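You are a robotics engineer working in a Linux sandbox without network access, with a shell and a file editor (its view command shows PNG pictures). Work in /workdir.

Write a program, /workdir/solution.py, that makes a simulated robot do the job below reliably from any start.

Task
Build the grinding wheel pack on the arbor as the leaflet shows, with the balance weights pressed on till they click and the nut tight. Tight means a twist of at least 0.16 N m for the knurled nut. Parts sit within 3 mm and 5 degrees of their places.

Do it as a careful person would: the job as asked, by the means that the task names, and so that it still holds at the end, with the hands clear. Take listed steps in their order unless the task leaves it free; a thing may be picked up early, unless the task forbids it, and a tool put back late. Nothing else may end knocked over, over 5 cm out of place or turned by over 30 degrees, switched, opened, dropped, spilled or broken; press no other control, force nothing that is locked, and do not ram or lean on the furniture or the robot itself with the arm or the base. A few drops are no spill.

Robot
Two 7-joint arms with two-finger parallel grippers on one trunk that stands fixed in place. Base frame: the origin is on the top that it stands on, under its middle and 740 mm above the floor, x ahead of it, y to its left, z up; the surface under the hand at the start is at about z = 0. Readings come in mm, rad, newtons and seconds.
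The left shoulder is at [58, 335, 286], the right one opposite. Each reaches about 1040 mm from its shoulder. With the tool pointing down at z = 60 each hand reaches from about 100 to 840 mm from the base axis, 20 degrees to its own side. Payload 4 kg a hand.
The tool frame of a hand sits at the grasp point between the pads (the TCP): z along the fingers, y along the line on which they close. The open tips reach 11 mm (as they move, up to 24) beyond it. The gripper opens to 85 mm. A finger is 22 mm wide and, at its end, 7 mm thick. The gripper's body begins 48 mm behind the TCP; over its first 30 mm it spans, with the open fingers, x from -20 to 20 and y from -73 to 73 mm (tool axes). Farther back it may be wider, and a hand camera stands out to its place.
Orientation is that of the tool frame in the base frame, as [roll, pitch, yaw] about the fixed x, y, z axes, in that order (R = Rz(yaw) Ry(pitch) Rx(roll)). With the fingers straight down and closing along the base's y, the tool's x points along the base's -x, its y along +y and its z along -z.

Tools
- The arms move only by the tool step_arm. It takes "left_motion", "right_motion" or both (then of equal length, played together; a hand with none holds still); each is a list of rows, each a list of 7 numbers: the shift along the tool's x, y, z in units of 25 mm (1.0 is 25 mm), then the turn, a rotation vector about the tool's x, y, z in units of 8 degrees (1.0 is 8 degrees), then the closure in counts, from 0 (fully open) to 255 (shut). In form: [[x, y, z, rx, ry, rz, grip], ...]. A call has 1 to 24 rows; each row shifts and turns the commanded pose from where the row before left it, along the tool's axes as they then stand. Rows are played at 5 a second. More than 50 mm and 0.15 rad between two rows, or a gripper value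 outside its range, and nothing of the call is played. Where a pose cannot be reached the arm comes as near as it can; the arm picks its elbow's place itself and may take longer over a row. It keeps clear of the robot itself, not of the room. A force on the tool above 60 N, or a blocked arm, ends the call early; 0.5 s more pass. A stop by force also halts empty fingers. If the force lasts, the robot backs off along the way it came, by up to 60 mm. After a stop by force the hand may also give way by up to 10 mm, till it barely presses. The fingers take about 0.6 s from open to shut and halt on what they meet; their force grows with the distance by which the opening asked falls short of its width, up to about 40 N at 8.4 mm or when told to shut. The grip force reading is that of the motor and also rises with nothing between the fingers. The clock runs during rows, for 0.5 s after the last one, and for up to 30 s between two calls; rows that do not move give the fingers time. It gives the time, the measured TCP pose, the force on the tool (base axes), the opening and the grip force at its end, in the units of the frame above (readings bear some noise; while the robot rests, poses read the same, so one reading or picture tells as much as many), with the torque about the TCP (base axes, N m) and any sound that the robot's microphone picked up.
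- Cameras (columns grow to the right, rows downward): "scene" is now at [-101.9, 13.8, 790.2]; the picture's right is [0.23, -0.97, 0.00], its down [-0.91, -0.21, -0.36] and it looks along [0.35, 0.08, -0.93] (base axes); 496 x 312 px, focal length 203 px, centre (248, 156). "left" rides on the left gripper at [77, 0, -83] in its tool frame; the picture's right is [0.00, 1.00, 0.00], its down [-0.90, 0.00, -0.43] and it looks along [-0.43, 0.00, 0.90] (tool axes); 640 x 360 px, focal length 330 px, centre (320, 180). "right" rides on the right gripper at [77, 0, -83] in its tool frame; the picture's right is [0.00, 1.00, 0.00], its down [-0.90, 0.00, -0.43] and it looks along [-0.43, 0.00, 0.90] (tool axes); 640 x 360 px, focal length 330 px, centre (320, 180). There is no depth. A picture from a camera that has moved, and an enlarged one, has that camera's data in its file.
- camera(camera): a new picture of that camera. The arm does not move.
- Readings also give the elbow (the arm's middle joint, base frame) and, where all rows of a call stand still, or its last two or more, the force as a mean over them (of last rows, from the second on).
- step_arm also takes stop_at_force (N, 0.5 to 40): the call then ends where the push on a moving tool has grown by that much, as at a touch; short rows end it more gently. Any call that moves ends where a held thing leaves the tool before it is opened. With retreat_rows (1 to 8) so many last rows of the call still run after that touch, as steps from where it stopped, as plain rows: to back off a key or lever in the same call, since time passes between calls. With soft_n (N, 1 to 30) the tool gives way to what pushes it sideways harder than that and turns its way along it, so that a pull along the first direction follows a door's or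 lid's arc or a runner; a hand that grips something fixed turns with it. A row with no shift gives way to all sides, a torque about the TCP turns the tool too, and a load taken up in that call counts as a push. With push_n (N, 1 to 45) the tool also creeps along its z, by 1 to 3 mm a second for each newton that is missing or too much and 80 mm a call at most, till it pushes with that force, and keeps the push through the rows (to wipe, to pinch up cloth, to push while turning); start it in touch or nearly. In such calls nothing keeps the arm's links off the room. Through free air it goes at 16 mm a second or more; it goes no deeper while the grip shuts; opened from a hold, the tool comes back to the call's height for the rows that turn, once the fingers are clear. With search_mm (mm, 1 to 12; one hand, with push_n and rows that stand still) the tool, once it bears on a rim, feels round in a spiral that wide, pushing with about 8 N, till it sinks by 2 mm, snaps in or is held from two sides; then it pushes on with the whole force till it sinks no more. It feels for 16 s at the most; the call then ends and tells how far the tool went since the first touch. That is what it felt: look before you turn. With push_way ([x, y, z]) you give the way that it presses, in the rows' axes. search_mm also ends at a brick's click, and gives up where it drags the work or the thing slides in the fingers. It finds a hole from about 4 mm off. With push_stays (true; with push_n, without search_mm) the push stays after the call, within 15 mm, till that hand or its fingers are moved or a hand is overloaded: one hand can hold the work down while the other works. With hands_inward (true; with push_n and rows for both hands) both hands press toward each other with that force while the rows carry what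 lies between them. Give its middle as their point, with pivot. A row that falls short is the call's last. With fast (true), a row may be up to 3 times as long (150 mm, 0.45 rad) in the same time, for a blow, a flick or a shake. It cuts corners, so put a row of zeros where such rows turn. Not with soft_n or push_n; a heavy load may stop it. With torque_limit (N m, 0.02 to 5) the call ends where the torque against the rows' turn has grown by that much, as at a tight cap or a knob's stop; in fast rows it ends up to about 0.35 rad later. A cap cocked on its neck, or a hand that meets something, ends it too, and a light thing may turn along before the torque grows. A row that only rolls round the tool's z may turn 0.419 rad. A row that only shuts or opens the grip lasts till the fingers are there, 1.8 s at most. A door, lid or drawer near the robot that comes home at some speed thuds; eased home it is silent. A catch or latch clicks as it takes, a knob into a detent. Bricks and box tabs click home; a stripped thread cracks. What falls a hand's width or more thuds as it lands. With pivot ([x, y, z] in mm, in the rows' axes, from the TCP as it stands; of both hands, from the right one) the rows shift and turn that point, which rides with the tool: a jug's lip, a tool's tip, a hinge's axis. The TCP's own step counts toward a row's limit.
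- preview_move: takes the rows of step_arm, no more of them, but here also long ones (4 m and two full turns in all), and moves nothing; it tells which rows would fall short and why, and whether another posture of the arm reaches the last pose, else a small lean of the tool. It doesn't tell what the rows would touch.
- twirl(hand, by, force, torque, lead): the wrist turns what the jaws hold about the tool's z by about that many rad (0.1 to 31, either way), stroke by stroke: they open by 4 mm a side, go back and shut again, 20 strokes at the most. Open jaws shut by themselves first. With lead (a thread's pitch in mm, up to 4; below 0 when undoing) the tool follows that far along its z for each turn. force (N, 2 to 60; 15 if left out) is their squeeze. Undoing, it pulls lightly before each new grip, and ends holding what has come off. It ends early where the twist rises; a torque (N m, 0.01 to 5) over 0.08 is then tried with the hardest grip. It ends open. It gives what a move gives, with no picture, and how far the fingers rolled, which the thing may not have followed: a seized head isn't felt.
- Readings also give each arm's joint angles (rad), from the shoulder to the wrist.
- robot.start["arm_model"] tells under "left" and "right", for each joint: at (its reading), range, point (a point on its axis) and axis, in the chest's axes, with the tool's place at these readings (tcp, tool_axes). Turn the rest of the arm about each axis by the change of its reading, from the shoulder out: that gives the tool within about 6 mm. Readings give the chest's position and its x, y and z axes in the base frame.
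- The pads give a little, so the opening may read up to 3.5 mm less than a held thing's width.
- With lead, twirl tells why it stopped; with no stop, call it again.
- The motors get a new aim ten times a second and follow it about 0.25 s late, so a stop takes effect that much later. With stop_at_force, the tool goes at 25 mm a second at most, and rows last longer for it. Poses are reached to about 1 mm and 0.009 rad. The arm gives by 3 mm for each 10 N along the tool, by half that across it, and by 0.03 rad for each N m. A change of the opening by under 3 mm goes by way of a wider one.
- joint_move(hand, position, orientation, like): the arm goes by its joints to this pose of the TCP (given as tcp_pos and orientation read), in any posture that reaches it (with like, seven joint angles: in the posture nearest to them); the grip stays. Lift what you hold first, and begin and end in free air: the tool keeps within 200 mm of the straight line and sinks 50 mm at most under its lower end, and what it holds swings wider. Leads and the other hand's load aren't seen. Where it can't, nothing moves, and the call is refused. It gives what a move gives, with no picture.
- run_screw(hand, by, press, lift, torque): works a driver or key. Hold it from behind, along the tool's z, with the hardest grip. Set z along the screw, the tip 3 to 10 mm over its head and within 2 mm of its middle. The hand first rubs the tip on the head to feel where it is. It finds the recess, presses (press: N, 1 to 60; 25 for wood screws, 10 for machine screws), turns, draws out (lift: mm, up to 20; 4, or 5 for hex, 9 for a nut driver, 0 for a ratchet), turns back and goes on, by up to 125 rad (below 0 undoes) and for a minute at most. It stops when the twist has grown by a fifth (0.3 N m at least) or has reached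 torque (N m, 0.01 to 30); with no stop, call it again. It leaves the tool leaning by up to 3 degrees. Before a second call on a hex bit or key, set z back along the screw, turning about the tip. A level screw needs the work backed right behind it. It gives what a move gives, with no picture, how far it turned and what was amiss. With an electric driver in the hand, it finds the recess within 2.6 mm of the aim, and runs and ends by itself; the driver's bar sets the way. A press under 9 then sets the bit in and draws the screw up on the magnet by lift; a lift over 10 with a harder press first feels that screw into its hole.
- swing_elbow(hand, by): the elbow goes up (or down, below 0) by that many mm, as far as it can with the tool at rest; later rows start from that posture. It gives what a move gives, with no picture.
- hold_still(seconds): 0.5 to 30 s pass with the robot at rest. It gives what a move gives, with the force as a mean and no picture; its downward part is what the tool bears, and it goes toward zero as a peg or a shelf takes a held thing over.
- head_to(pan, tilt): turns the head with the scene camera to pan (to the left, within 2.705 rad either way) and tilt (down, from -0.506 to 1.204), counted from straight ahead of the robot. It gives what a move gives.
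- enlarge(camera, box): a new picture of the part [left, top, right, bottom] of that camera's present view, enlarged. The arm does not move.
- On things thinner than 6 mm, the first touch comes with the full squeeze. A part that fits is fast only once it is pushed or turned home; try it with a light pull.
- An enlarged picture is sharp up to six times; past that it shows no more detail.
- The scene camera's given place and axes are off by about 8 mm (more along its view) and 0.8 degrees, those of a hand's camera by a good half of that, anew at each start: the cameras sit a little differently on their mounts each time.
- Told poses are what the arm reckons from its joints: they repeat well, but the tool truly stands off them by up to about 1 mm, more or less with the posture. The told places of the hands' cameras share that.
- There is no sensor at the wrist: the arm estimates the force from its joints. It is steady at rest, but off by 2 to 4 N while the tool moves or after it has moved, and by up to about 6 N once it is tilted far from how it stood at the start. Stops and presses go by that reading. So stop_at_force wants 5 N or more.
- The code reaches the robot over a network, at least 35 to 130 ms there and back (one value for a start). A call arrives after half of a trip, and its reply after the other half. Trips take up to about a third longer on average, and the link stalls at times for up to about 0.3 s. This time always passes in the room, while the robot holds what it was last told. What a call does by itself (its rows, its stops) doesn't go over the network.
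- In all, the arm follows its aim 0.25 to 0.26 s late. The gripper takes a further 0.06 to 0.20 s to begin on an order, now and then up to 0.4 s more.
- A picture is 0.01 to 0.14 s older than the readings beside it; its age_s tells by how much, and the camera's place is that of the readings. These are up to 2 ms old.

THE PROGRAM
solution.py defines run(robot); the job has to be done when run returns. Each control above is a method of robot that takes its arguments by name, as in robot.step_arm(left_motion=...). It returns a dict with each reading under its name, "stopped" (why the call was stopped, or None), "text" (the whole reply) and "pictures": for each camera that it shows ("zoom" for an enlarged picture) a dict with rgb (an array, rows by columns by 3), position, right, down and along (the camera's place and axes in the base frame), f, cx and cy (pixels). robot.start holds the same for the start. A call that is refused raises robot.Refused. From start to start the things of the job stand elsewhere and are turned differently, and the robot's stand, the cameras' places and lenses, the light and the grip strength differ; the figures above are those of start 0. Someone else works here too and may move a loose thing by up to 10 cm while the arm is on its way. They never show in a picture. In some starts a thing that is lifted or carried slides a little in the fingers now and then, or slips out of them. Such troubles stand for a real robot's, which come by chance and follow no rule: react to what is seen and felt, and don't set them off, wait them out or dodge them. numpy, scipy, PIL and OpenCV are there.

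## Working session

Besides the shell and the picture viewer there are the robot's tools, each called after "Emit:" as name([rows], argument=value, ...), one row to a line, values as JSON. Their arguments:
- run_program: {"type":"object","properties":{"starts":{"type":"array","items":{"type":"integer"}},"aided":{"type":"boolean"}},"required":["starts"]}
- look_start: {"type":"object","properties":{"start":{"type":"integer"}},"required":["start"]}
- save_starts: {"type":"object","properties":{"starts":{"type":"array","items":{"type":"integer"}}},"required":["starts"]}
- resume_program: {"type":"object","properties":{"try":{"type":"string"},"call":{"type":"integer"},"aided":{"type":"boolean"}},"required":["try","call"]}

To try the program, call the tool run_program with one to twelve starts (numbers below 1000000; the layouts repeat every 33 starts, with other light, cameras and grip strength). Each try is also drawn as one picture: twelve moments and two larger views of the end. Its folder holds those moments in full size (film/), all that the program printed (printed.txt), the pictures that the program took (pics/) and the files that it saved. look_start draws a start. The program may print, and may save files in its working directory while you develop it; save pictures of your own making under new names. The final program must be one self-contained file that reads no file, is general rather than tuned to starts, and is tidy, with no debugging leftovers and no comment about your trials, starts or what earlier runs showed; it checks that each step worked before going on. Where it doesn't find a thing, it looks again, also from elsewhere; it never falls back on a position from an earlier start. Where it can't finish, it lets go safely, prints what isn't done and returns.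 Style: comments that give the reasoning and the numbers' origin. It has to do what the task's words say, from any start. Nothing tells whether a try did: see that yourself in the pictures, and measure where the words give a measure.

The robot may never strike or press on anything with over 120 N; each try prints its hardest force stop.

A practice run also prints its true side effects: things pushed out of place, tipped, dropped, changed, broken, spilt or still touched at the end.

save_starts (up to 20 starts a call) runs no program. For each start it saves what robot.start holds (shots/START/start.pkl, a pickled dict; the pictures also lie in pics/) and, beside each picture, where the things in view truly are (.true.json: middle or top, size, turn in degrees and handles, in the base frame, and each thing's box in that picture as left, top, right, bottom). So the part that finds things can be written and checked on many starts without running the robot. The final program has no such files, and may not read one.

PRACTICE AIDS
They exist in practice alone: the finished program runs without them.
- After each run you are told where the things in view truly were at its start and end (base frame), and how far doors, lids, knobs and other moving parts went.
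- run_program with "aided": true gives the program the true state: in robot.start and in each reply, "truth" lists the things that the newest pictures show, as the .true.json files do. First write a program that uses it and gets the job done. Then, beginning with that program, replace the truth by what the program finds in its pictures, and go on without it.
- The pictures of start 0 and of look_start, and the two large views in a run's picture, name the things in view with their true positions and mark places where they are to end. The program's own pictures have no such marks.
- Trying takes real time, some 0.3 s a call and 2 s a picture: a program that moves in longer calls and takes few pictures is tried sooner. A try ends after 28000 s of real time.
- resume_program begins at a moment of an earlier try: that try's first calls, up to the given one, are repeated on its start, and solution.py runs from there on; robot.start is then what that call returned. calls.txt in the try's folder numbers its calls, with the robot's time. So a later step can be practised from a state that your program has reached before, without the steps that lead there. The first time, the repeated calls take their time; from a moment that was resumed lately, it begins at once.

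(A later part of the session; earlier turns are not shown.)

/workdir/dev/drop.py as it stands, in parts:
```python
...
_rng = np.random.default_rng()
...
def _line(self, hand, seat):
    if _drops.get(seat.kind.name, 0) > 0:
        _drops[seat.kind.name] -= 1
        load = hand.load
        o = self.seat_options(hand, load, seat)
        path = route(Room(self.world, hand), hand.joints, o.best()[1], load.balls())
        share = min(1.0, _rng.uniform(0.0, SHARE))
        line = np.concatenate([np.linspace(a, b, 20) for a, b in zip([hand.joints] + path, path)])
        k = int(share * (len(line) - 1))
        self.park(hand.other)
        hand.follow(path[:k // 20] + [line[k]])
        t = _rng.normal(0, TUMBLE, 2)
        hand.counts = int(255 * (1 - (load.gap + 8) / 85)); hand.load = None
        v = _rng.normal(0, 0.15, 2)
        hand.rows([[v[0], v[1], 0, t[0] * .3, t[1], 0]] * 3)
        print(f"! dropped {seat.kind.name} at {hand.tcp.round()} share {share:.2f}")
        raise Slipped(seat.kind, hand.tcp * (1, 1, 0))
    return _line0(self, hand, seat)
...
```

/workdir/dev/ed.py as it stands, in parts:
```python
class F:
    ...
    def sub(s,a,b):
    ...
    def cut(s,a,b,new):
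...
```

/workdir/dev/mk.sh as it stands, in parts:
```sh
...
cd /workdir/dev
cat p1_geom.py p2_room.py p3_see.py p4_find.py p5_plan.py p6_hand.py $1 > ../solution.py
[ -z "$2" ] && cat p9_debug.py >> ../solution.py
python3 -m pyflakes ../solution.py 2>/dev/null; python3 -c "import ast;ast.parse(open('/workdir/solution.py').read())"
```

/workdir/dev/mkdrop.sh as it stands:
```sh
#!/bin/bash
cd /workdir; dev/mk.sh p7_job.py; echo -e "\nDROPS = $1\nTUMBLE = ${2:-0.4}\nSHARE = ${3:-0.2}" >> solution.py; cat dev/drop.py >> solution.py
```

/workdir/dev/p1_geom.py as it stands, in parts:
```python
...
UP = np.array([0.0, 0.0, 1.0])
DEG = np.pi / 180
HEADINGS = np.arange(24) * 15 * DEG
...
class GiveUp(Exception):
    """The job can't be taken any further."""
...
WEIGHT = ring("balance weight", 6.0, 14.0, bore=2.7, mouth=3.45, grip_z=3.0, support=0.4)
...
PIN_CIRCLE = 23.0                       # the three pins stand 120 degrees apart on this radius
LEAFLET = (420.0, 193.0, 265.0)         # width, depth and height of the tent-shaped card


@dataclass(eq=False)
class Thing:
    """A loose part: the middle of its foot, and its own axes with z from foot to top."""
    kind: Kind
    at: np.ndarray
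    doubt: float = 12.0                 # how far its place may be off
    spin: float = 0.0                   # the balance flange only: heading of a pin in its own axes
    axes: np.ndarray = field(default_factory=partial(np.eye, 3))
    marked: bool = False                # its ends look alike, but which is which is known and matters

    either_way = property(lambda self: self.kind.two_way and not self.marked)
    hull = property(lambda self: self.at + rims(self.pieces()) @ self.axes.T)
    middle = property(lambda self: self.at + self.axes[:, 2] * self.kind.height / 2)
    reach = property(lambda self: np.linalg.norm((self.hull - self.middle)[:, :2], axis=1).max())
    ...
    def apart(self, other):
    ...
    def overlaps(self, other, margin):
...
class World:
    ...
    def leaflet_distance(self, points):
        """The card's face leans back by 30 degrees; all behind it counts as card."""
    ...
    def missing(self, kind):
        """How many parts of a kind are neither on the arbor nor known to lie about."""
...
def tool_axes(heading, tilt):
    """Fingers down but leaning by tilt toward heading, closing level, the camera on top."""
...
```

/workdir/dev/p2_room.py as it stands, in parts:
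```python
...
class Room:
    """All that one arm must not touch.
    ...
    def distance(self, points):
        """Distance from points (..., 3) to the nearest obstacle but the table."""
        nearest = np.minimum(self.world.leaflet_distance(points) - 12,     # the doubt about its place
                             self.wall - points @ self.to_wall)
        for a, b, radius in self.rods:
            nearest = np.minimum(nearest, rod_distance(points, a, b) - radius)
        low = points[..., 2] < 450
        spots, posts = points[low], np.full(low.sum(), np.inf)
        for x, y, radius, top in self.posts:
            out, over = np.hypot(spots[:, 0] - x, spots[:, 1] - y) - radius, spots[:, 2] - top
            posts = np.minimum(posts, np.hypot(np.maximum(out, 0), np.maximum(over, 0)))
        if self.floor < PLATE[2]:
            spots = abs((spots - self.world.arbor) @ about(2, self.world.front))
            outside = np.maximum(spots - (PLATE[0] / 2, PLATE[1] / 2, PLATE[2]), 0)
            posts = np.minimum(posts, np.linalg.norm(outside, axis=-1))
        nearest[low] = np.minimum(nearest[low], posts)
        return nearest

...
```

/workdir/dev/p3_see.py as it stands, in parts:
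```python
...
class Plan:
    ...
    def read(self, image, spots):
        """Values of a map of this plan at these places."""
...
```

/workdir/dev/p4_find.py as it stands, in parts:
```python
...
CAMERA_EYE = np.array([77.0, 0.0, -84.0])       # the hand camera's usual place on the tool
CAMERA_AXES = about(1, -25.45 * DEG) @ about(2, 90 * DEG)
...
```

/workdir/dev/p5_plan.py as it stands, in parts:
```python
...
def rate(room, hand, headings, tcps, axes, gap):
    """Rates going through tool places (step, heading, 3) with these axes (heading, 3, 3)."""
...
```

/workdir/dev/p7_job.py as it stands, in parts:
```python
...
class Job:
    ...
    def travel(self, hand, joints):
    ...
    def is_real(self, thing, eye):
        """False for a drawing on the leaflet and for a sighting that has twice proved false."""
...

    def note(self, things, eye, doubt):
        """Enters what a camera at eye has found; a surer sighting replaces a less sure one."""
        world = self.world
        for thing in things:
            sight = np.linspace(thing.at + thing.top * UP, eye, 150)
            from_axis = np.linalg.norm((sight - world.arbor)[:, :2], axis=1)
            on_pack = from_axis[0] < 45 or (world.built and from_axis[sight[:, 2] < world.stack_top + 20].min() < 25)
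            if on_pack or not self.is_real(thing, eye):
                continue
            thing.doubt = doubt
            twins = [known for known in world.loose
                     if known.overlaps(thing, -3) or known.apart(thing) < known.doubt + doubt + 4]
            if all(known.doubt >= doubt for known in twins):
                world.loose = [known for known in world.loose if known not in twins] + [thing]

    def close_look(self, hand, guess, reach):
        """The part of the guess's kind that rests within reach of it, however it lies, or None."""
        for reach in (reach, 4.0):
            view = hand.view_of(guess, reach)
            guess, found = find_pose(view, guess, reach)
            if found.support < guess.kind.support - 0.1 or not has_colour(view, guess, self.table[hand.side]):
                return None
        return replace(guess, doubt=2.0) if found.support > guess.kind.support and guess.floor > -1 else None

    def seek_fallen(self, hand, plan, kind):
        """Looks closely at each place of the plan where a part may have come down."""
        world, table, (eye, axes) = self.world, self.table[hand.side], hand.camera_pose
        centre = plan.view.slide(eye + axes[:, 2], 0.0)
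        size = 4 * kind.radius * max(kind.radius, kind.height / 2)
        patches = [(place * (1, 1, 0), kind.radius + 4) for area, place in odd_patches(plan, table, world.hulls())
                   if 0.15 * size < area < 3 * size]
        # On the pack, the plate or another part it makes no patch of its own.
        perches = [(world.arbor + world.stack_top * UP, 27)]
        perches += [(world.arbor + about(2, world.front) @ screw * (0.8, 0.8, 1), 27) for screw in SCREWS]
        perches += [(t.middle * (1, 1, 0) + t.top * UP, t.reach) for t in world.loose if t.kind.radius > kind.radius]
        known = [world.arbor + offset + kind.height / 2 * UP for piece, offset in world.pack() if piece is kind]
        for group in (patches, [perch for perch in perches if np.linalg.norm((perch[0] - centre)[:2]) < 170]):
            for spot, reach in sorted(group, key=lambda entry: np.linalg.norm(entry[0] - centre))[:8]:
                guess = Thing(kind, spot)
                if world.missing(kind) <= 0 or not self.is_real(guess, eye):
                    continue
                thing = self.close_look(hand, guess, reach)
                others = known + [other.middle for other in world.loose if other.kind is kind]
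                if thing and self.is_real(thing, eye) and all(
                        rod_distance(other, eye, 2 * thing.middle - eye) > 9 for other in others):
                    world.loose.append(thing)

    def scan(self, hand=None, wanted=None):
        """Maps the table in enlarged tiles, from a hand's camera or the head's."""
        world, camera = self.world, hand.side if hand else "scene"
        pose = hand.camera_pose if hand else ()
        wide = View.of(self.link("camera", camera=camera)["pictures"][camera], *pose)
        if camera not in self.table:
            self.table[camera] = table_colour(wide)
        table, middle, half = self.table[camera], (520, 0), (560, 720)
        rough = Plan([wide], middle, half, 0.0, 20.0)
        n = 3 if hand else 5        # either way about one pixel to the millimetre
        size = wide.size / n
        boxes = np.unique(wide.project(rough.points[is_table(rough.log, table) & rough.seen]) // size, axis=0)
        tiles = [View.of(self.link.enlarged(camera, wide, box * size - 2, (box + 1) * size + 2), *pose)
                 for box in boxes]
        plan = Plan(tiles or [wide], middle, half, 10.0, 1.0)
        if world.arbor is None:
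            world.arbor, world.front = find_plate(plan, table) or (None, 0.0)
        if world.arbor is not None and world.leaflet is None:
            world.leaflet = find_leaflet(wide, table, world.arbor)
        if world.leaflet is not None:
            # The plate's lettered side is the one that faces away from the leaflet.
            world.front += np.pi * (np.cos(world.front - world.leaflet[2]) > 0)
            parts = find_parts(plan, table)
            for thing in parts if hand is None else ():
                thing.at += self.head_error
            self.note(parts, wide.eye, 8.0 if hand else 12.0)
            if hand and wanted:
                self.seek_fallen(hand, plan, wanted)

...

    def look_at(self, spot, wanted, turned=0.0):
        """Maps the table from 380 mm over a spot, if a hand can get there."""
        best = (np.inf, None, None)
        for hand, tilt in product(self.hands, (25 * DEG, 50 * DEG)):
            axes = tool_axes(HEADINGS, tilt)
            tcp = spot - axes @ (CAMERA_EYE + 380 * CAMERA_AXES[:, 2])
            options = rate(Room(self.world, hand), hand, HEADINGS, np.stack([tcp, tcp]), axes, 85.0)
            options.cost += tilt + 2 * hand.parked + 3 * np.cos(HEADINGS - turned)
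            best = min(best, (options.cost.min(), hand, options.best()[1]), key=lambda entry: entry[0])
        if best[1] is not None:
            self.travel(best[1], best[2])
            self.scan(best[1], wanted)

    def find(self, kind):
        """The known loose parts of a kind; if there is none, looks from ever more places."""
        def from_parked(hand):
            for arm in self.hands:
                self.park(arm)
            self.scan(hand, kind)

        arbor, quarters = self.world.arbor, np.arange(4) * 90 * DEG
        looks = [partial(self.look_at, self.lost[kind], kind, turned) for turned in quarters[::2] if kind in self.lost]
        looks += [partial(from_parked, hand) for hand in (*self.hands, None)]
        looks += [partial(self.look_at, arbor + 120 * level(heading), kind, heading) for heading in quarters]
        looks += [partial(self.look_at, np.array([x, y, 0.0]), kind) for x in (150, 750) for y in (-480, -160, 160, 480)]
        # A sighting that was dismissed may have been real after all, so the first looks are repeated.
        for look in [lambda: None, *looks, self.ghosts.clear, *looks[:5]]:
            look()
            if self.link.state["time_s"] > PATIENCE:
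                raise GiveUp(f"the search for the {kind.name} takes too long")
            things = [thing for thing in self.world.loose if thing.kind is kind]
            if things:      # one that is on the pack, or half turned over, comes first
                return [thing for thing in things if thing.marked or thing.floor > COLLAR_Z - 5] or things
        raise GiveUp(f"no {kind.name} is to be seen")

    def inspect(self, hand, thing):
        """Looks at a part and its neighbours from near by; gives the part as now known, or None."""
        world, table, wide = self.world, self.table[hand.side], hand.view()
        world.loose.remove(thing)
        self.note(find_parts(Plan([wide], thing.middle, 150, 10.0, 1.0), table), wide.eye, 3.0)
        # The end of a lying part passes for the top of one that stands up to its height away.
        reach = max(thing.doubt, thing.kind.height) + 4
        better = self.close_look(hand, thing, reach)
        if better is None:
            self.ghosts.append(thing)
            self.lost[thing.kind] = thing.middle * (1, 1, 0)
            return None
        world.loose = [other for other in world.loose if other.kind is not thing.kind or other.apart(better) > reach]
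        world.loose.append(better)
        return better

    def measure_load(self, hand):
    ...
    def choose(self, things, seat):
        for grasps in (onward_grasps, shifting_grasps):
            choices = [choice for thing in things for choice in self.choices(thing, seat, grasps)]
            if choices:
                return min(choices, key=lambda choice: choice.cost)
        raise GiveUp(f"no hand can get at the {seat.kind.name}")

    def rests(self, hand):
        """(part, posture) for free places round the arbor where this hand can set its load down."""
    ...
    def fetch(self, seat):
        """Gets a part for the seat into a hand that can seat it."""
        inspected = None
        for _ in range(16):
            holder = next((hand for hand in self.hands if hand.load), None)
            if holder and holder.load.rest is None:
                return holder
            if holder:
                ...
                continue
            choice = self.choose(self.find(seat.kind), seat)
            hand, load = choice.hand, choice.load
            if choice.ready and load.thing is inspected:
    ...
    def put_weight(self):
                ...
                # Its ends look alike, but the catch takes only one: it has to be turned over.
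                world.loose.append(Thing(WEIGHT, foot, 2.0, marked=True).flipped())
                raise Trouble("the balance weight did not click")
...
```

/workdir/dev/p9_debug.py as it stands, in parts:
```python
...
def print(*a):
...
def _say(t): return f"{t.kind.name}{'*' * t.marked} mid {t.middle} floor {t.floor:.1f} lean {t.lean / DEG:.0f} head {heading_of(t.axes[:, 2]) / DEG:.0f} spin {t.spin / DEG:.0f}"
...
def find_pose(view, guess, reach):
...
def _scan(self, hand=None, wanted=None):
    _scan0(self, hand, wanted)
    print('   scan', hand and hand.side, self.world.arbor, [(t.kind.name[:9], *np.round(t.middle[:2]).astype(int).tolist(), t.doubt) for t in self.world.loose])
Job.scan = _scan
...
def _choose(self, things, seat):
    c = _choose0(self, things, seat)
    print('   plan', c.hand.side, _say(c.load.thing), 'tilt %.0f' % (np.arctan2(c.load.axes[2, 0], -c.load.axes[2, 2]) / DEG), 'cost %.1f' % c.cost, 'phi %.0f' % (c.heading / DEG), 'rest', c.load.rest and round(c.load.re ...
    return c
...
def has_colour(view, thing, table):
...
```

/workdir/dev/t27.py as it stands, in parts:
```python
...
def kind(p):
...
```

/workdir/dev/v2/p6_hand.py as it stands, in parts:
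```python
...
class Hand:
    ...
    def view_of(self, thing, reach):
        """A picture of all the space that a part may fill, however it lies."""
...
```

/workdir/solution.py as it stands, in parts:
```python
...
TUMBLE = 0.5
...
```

```bash
cd /workdir; sh() { grep -v "^  #" | grep -vE "^   fit" | sed -E 's/spin [-0-9]+ //; s/balance //g; s/ +/ /g' | cut -c1-${1:-170}; }; echo == 22; cat runs/029_start22/log.txt | sh 330 | sed -n '1,2p;$!{h;d}' ; cat runs/029_start22/log.txt | sh 200 | tail -12; echo == 26;  awk '/dropped/{f=1} f' runs/029_start26/log.txt | sh; echo == 21; grep -B4 -A3 "REFUSED step" runs/029_start21/log.txt | cut -c1-200;  awk '/dropped/{f=1} f' runs/029_start21/log.txt | sh | tail -12
```

```text
== 22
 scan None [281.07 -69.32 0. ] [('cream whe', 385, -53, 12.0), ('pink whee', 150, 213, 12.0), ('green whe', 360, -401, 12.0), ('f', 206, -194, 12.0), ('spacer ri', 102, 47, 12.0), ('spacer ri', 333, -311, 12.0), ('knurled n', 186, 28, 12.0), ('back flan', 245, 350, 12.0), ('w', 312, 41, 12.0), ('w', 188, -345, 12.0), ('w', 397, 
 world [280.3 -81.83 0. ] front 180.0 leaflet [ 591.47 -125.07 -0.06] mounts [np.float64(0.9), np.float64(0.9)]
 plan right spacer ring mid [104.18 36.17 4.5 ] floor 0.0 lean 0 head 0 tilt 45 cost 5.2 phi 195 rest None gap 36.0 14.0 ready
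Next: put on the pink wheel.
 plan right pink wheel mid [149.33 200.68 6.5 ] floor 0.0 lean 0 head 0 tilt 35 cost 5.5 phi 105 rest None gap 58.3 14.0 
 pose031 sup 0.88 n 196 pink wheel mid [152.82 199.22 6.5 ] floor 0.0 lean 0 head 0 from [149.33 200.68 6.5 ] reach 17
 pose032 sup 0.84 n 195 pink wheel mid [152.82 199.22 6.5 ] floor 0.0 lean 0 head 0 from [152.82 199.22 6.5 ] reach 4
 plan right pink wheel mid [152.82 199.22 6.5 ] floor 0.0 lean 0 head 0 tilt 35 cost 0.5 phi 105 rest None gap 58.3 14.0 ready
Next: put on the spacer ring.
 pose040 sup 0.39 n 134 spacer ring mid [ 41.94 293.4 17.24] floor 0.0 lean 54 head -80 from [ 40.89 303.3 4.5 ] reach 22
 pose041 sup 0.37 n 133 spacer ring mid [ 43.45 293.26 17.44] floor -0.0 lean 56 head -79 from [ 41.94 293.4 17.24] reach 4
 scan left [279.48 -80.13 -0. ] [('knurled n', 185, 16, 12.0), ('knurled n', 332, -332, 3.0), ('cream whe', 382, -67, 8.0), ('f', 203, -206, 8.0), ('w', 310, 26, 8.0), ('w', 393, -192, 8.0), ('w', 190
Giving up: no hand can get at the spacer ring.
Not done: put on the spacer ring; put on the cream wheel; put on the flange; press on a weight; press on a weight; press on a weight; put on the knurled nut; tighten the knurled nut.
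== 26
! dropped weight at [464. 15. 172.] share 0.71
Trouble: the weight slipped out of the fingers.
 scan left [480.32 -20.1 0. ] [('w', 531, 55, 3.0), ('w', 513, 65, 3.0), ('w', 371, 4, 3.0), ('w', 527, 66, 3.0), ('knurled n', 411, -140, 3.0)]
 plan left weight mid [370.91 3.84 7. ] floor 0.0 lean 0 head 0 tilt 25 cost 6.8 phi 315 rest None gap 12.0 14.0 
 pose100 sup 0.20 n 27 weight mid [368.17 27.78 6.31] floor 0.0 lean 87 head 140 from [370.91 3.84 7. ] reach 18
Giving up: no hand can get at the weight.
Not done: press on a weight; press on a weight; put on the knurled nut; tighten the knurled nut.
== 21
  #346 454.5 step_arm l  [191.3, -148.8, 28.9] F[1.9, 0.8, -0.9] T0.29 gap 11.9/24.9  
  #347 455.9 step_arm l  [190.9, -148.7, 99.5] F[2.1, 0.4, -0.9] T0.14 gap 11.9/24.0  
   fit108 sup 0.84 at [ 188.17 -150.12   69.89] moved [-0.12  0.59 -0.72] turned [-0.01 -0.22 -0.  ]
  #349 458.4 joint_move l  [467.6, -31.6, 158.1] F[1.6, -0.6, -1.0] T0.18 gap 11.9/25.0  dq 0.04
   REFUSED step_arm step_arm was refused: row 1 steps farther than a row can; nothing moved None 0 0
Trouble: step_arm was refused: row 1 steps farther than a row can; nothing moved.
  #350 459.6 step_arm l  [467.6, -31.6, 158.1] F[1.3, -0.6, -0.8] T0.16 gap 26.1/0.0 {'heard': 'thud'} 
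  #351 461.0 step_arm l  [468.2, -31.9, 197.2] F[2.1, 0.2, -0.8] T0.02 gap 26.1/0.0  
 plan left weight mid [470.94 -49.16 6.19] floor -0.0 lean 88 head -176 tilt 90 cost -0.3 phi 345 rest 90 gap 14.0 8.0 ready
 plan left weight mid [456.74 -92.69 6. ] floor 0.0 lean 90 head -165 tilt 55 cost 2.8 phi 0 rest 0.0 gap 12.0 14.0 
 pose120 sup 0.91 n 44 weight mid [456.91 -86.3 6.1 ] floor -0.0 lean 89 head 14 from [456.74 -92.69 6. ] reach 18
 pose121 sup 0.98 n 45 weight mid [456.92 -86.3 6.09] floor -0.0 lean 89 head 14 from [456.91 -86.3 6.1 ] reach 4
 plan left weight mid [456.92 -86.3 6.09] floor -0.0 lean 89 head 14 tilt -125 cost -2.6 phi 180 rest 180 gap 12.0 14.0 ready
 plan left weight mid [456.13 -92.06 7. ] floor 0.0 lean 0 head 0 tilt 45 cost 3.1 phi 330 rest None gap 12.0 14.0 ready
 pose124 sup 0.98 n 44 weight mid [454.88 -91.69 7. ] floor 0.0 lean 0 head 0 from [456.13 -92.06 7. ] reach 18
 pose125 sup 0.98 n 44 weight mid [454.87 -91.69 7. ] floor 0.0 lean 0 head 0 from [454.88 -91.69 7. ] reach 4
 plan left weight mid [454.87 -91.69 7. ] floor 0.0 lean 0 head 0 tilt 35 cost 2.1 phi 330 rest None gap 12.0 14.0 ready
Next: press on a weight.
Giving up: no hand can get at the weight.
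Not done: press on a weight; put on the knurled nut; tighten the knurled nut.
```

```bash
cd /workdir && cat > /tmp/e.py <<'E'
exec(open('/workdir/dev/ed.py').read())
with F('p1_geom.py') as f:
    f.sub('''@dataclass(eq=False)
class Thing:''','''SURE, UNSURE = 2.0, 12.0                # how far a place may be off after a close look, and from the head


@dataclass(eq=False)
class Thing:''')
    f.sub('''LEAFLET = (420.0, 193.0, 265.0)         # width, depth and height of the tent-shaped card


SURE''','''LEAFLET = (420.0, 193.0, 265.0)         # width, depth and height of the tent-shaped card
SURE''')
    f.sub('doubt: float = 12.0                 # how far its place may be off','doubt: float = UNSURE               # how far its place may be off')
with F('p2_room.py') as f:
    f.sub('''        nearest = np.minimum(self.world.leaflet_distance(points) - 12,     # the doubt about its place
                             self.wall - points @ self.to_wall)''','''        # The leaflet's place is unsure; but a brush against its foot can't tip it.
        nearest = np.minimum(self.world.leaflet_distance(points) - (points[..., 2] / 5).clip(0, UNSURE),
                             self.wall - points @ self.to_wall)''')
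with F('p7_job.py') as f:
    f.cut('    def note(self','    def seek_fallen','''    def note(self, things, eye, doubt):
        """Enters what a camera at eye has found; a surer sighting replaces a less sure one."""
        world, known = self.world, list(self.world.loose)
        for thing in things:
            sight = np.linspace(thing.at + thing.top * UP, eye, 150)
            from_axis = np.linalg.norm((sight - world.arbor)[:, :2], axis=1)
            on_pack = from_axis[0] < 45 or (world.built and from_axis[sight[:, 2] < world.stack_top + 20].min() < 25)
            # Seen from the side, a part's foot may pass for its top, and one steel part for another.
            off = doubt + thing.top * np.linalg.norm((thing.at - eye)[:2]) / eye[2]
            twins = [other for other in known if other.kind is thing.kind and other.apart(thing) < other.doubt + off + 4]
            mistaken = world.missing(thing.kind) <= 0 and any(
                other.overlaps(thing, -3) for other in known if other not in twins)
            thing.doubt = min(off, UNSURE)
            if self.is_real(thing, eye) and not (on_pack or mistaken) and all(t.doubt > thing.doubt for t in twins):
                world.loose = [other for other in world.loose if other not in twins] + [thing]

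    def close_look(self, hand, guess, reach, least):
        """The part of the guess's kind that rests within reach of it, however it lies, or None."""
        for reach in (reach, 4.0):
            view = hand.view_of(guess, reach)
            guess, found = find_pose(view, guess, reach)
            if found.support < least - 0.1 or not has_colour(view, guess, self.table[hand.side]):
                return None
        return replace(guess, doubt=SURE) if found.support > least and guess.floor > -1 else None

''')
    f.sub('thing = self.close_look(hand, guess, reach)','thing = self.close_look(hand, guess, reach, kind.support + 0.15)    # nothing else vouches for it')
    f.sub('self.note(parts, wide.eye, 8.0 if hand else 12.0)','self.note(parts, wide.eye, 6.0 if hand else UNSURE)')
    f.cut('    def look_at(self','    def find(self','''    def hover(self, spot, turned=0.0):
        """Takes a hand's camera to 380 mm from a spot; gives that hand, or None if neither gets there."""
        best = (np.inf, None, None)
        for hand, tilt in product(self.hands, (25 * DEG, 50 * DEG)):
            axes = tool_axes(HEADINGS, tilt)
            tcp = spot - axes @ (CAMERA_EYE + 380 * CAMERA_AXES[:, 2])
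            options = rate(Room(self.world, hand), hand, HEADINGS, np.stack([tcp, tcp]), axes, 85.0)
            options.cost += tilt + 2 * hand.parked + 3 * np.cos(HEADINGS - turned)
            best = min(best, (options.cost.min(), hand, options.best()[1]), key=lambda entry: entry[0])
        if best[1]:
            self.travel(best[1], best[2])
        return best[1]

    def look_at(self, spot, wanted, turned=0.0):
        if hand := self.hover(spot, turned):
            self.scan(hand, wanted)

''')
    f.sub('better = self.close_look(hand, thing, reach)','better = self.close_look(hand, thing, reach, thing.kind.support)')
    f.sub('''        world.loose = [other for other in world.loose if other.kind is not thing.kind or other.apart(better) > reach]
        world.loose.append(better)
        return better
''','''        doubles = [other for other in world.loose if other.doubt > SURE and abs(other.floor - better.floor) < 5
                   and (other.overlaps(better, -3) or (other.kind is thing.kind and other.apart(better) < reach))]
        world.loose = [other for other in world.loose if other not in doubles] + [better]
        return better

    def review(self, things):
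        """No grasp seems free, but the map may be wrong: makes sure of one of the parts or a neighbour."""
        unsure = [other for other in things + self.world.loose
                  if other.doubt > SURE and any(other.apart(thing) < 120 for thing in things)]
        hand = unsure and self.hover(unsure[0].middle)
        if not hand:
            raise GiveUp(f"no hand can get at the {things[0].kind.name}")
        self.inspect(hand, unsure[0])
''')
    f.sub('''        raise GiveUp(f"no hand can get at the {seat.kind.name}")

''','''        return None

''')
    f.sub('''            choice = self.choose(self.find(seat.kind), seat)
''','''            things = self.find(seat.kind)
            choice = self.choose(things, seat)
            if choice is None:
                self.review(things)
                continue
''')
    f.sub('Thing(WEIGHT, foot, 2.0, marked=True)','Thing(WEIGHT, foot, SURE, marked=True)')
with F('p9_debug.py') as f:
    f.sub("    print('   plan',","    if c is None: print('   no plan', [(_say(t), t.doubt) for t in self.world.loose]); return c\n    print('   plan',")
    f.sub(".tolist(), t.doubt) for",".tolist(), round(float(t.doubt))) for")
with F('drop.py') as f:
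    f.sub("t = _rng.normal(0, TUMBLE, 2)","t = _rng.normal(0, TUMBLE, 2).clip(-1, 1)")
E
python3 /tmp/e.py && dev/mk.sh p7_job.py; awk '/flipping/{f=1} f' runs/029_start27/log.txt | sed -E 's/spin [-0-9]+ //; s/balance //g; s/ +/ /g; s/T[-0-9.]+ //' | cut -c1-150 | grep -v joint_move | head -64
```

```text
! flipping a weight on purpose
 plan left weight* mid [258.54 -64.64 7. ] floor 0.0 lean 180 head 0 tilt 145 cost 2.6 phi 315 rest 90 gap 12.0 14.0 
 #189 229.6 step_arm l [292.3, -30.8, 100.9] F[-0.5, -0.8, -1.3] gap 26.2/0.0 
 pose065 sup 0.78 n 38 weight* mid [257.21 -66.49 7. ] floor 0.0 lean 180 head 0 from [258.54 -64.64 7. ] reach 18
 pose066 sup 0.68 n 44 weight* mid [256.07 -67.55 6.24] floor 0.0 lean 92 head 43 from [257.21 -66.49 7. ] reach 4
 plan left weight* mid [256.07 -67.55 6.24] floor 0.0 lean 92 head 43 tilt 55 cost -2.7 phi 0 rest 0.0 gap 12.0 14.0 ready
 #193 232.1 step_arm l [265.8, -58.6, 52.3] F[0.8, -1.6, 0.6] gap 26.2/0.0 
 #194 233.7 step_arm l {'stop_at_force': 8} [265.6, -58.1, 27.3] F[-1.6, -2.1, -0.3] gap 26.2/0.1 
 fit067 sup 0.54 at [260.42 -64.08 6.23] moved [ 4.35 3.47 -0.01] turned [-0.52 0.55 0.16]
 #196 234.6 step_arm l {'stop_at_force': 8} [270.2, -54.9, 26.3] F[0.3, -0.7, -0.7] gap 26.2/0.2 
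 fit068 sup 0.60 at [260.7 -63.71 6.29] moved [ 0.28 0.37 -0.04] turned [ 0.11 -0.12 -0.41]
 #198 235.6 step_arm l [271.2, -54.6, 26.1] F[-0.1, -0.8, -0.8] gap 12.2/33.1 
 #199 237.0 step_arm l [270.4, -55.5, 96.3] F[0.1, -2.4, -1.4] gap 12.2/32.9 
 fit069 sup 0.38 at [343.2 -14.07 57.81] moved [ 2.84 6.53 -1.61] turned [-0.12 1.56 0. ]
 #206 252.2 step_arm l [325.1, -45.1, 44.2] F[0.1, -0.7, 0.1] gap 12.2/33.1 
 #207 255.2 step_arm l {'stop_at_force': 7} [326.5, -44.0, 22.9] F[-1.0, -0.1, 0.0] gap 12.2/33.4 {'stopped': 'row 13 (left hand): force'} 
 #208 256.2 step_arm l [326.4, -44.1, 22.9] F[-1.2, -0.6, -0.6] gap 25.8/0.1 
 #209 257.5 step_arm l [325.9, -44.7, 89.7] F[-1.4, -3.5, -0.7] gap 25.8/0.0 
 plan left weight* mid [316.8 -62.05 7. ] floor 0.0 lean 0 head 0 tilt 45 cost 3.3 phi 240 rest None gap 12.0 14.0 ready
 #211 259.6 step_arm l [342.3, -17.9, 95.5] F[0.5, -3.6, -2.4] gap 25.8/0.0 
 pose070 sup 0.77 n 33 weight* mid [317.21 -60.99 6.05] floor 0.0 lean 90 head -121 from [316.8 -62.05 7. ] reach 18
 pose071 sup 0.71 n 33 weight* mid [317.22 -60.98 6.06] floor 0.0 lean 90 head -121 from [317.21 -60.99 6.05] reach 4
 plan left weight* mid [317.22 -60.98 6.06] floor 0.0 lean 90 head -121 tilt 55 cost 3.1 phi 0 rest 0.0 gap 12.0 14.0 
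 #218 271.6 step_arm l [293.1, -100.6, 100.6] F[-1.1, -3.4, -1.2] gap 25.8/0.0 
 pose072 sup 0.92 n 45 weight* mid [316.96 -61.11 6.08] floor -0.0 lean 91 head -122 from [317.22 -60.98 6.06] reach 18
 pose073 sup 0.94 n 45 weight* mid [316.95 -61.1 6.07] floor -0.0 lean 91 head -122 from [316.96 -61.11 6.08] reach 4
 plan left weight* mid [316.95 -61.1 6.07] floor -0.0 lean 91 head -122 tilt 55 cost -2.2 phi 0 rest 0.0 gap 12.0 14.0 ready
 #222 273.3 step_arm l [310.3, -71.5, 53.2] F[-1.7, -3.4, -1.8] gap 25.8/0.0 
 #223 274.9 step_arm l {'stop_at_force': 8} [309.8, -72.2, 27.0] F[-1.8, -2.0, -0.6] gap 25.8/0.2 
 fit074 sup 0.08 at [330.02 -51.55 6.15] moved [13.07 9.55 0.08] turned [-0.27 0.17 -0.33]
 #225 276.2 step_arm l [309.7, -72.3, 66.4] F[-0.2, -1.2, -2.9] gap 25.8/0.0 
Trouble: the weight is not between the fingers.
 #226 277.1 step_arm l [309.8, -72.4, 66.6] F[-0.3, -1.4, -2.9] gap 39.9/0.1 
 #227 278.5 step_arm l [309.9, -72.1, 100.6] F[-0.5, -2.9, -4.0] gap 39.9/0.0 
 plan left weight* mid [316.95 -61.1 6.07] floor -0.0 lean 91 head -122 tilt 55 cost -2.2 phi 0 rest 0.0 gap 12.0 14.0 ready
 #229 280.6 step_arm l [292.1, -102.1, 99.8] F[-1.5, -2.4, -0.8] gap 25.8/0.1 
 pose075 sup 0.17 n 41 weight* mid [304.53 -83.98 6.28] floor -0.0 lean 88 head -123 from [316.95 -61.1 6.07] reach 18
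 plan left weight mid [610.98 -16.64 7. ] floor 0.0 lean 0 head 0 tilt 35 cost 6.7 phi 270 rest None gap 12.0 14.0 
 #234 288.7 step_arm l [611.2, 23.4, 102.8] F[-0.5, -3.5, -0.5] gap 25.8/0.1 
 pose076 sup 0.96 n 40 weight mid [617.91 -16.78 7. ] floor 0.0 lean 0 head 0 from [610.98 -16.64 7. ] reach 18
 pose077 sup 0.98 n 40 weight mid [617.95 -16.77 7. ] floor 0.0 lean 0 head 0 from [617.91 -16.78 7. ] reach 4
 plan left weight mid [617.95 -16.77 7. ] floor 0.0 lean 0 head 0 tilt 35 cost 1.6 phi 270 rest None gap 12.0 14.0 ready
 #238 290.7 step_arm l [617.8, -10.8, 57.0] F[-0.6, -2.7, -2.2] gap 25.8/0.1 
 #239 292.4 step_arm l {'stop_at_force': 8} [618.1, -10.9, 28.3] F[-1.2, -1.5, -0.2] gap 25.8/0.0 
 fit078 sup 0.72 at [617.52 -16.8 6.81] moved [-0.43 -0.04 -0.19] turned [-0.01 0.03 0. ]
 #241 293.7 step_arm l [618.1, -11.2, 28.6] F[-0.3, -1.6, -0.7] gap 12.2/35.3 
 #242 295.2 step_arm l [618.0, -10.7, 99.3] F[1.7, -1.7, -2.4] gap 12.2/35.6 
 fit079 sup 0.93 at [618.09 -16.36 69.42] moved [ 0.68 -0.06 -1.28] turned [ 0.16 -0.01 -0. ]
 fit080 sup 0.79 at [469.66 -16.68 145.07] moved [-0.01 -0.03 -0.94] turned [-0.03 -0.23 -0. ]
 fit081 sup 0.62 at [479.67 -20.01 -0.97] moved [-0.48 -0.86 -0.97] turned [ 0.1 0.06 -0.2 ]
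 #248 309.4 step_arm l [494.3, -9.6, 168.5] F[0.3, -4.0, -1.0] gap 12.2/35.1 
 fit082 sup 0.84 at [499.8 -8.31 138.51] moved [-0.06 0.03 -1.38] turned [ 0.08 -0.12 -0. ]
 #250 314.5 step_arm l {'stop_at_force': 7} [493.6, -9.6, 146.6] F[-0.7, -2.8, 1.4] gap 12.2/35.3 {'stopped': 'row 22 (left hand): force', 'heard': 's
 #251 315.5 step_arm l [493.6, -9.5, 146.4] F[-0.7, -2.5, 0.2] gap 25.5/0.0 
 #252 316.6 step_arm l [493.8, -9.9, 186.4] F[-2.5, -1.8, -1.2] gap 25.5/0.1 
Next: press on a weight.
 plan left weight mid [317.01 33.26 7. ] floor 0.0 lean 0 head 0 tilt 25 cost 8.5 phi 75 rest None gap 12.0 14.0 
 #255 322.0 step_arm l [310.0, 6.3, 108.3] F[-1.0, -2.9, 0.3] gap 25.5/0.0 
 pose083 sup 0.90 n 32 weight mid [316.34 32.82 7. ] floor 0.0 lean 0 head 0 from [317.01 33.26 7. ] reach 18
 pose084 sup 0.95 n 33 weight mid [316.16 32.67 7. ] floor 0.0 lean 0 head 0 from [316.34 32.82 7. ] reach 4
 plan left weight mid [316.16 32.67 7. ] floor 0.0 lean 0 head 0 tilt 25 cost 3.6 phi 75 rest None gap 12.0 14.0 ready
 #259 323.9 step_arm l [315.7, 30.0, 57.1] F[0.1, -1.7, -1.7] gap 25.5/0.0 
 #260 325.6 step_arm l {'stop_at_force': 8} [314.9, 29.8, 29.3] F[-1.3, -2.6, -1.2] gap 25.5/0.0 
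 fit085 sup 0.57 at [316.37 33.04 7.02] moved [0.21 0.37 0.02] turned [ 0.04 -0.02 0. ]
```

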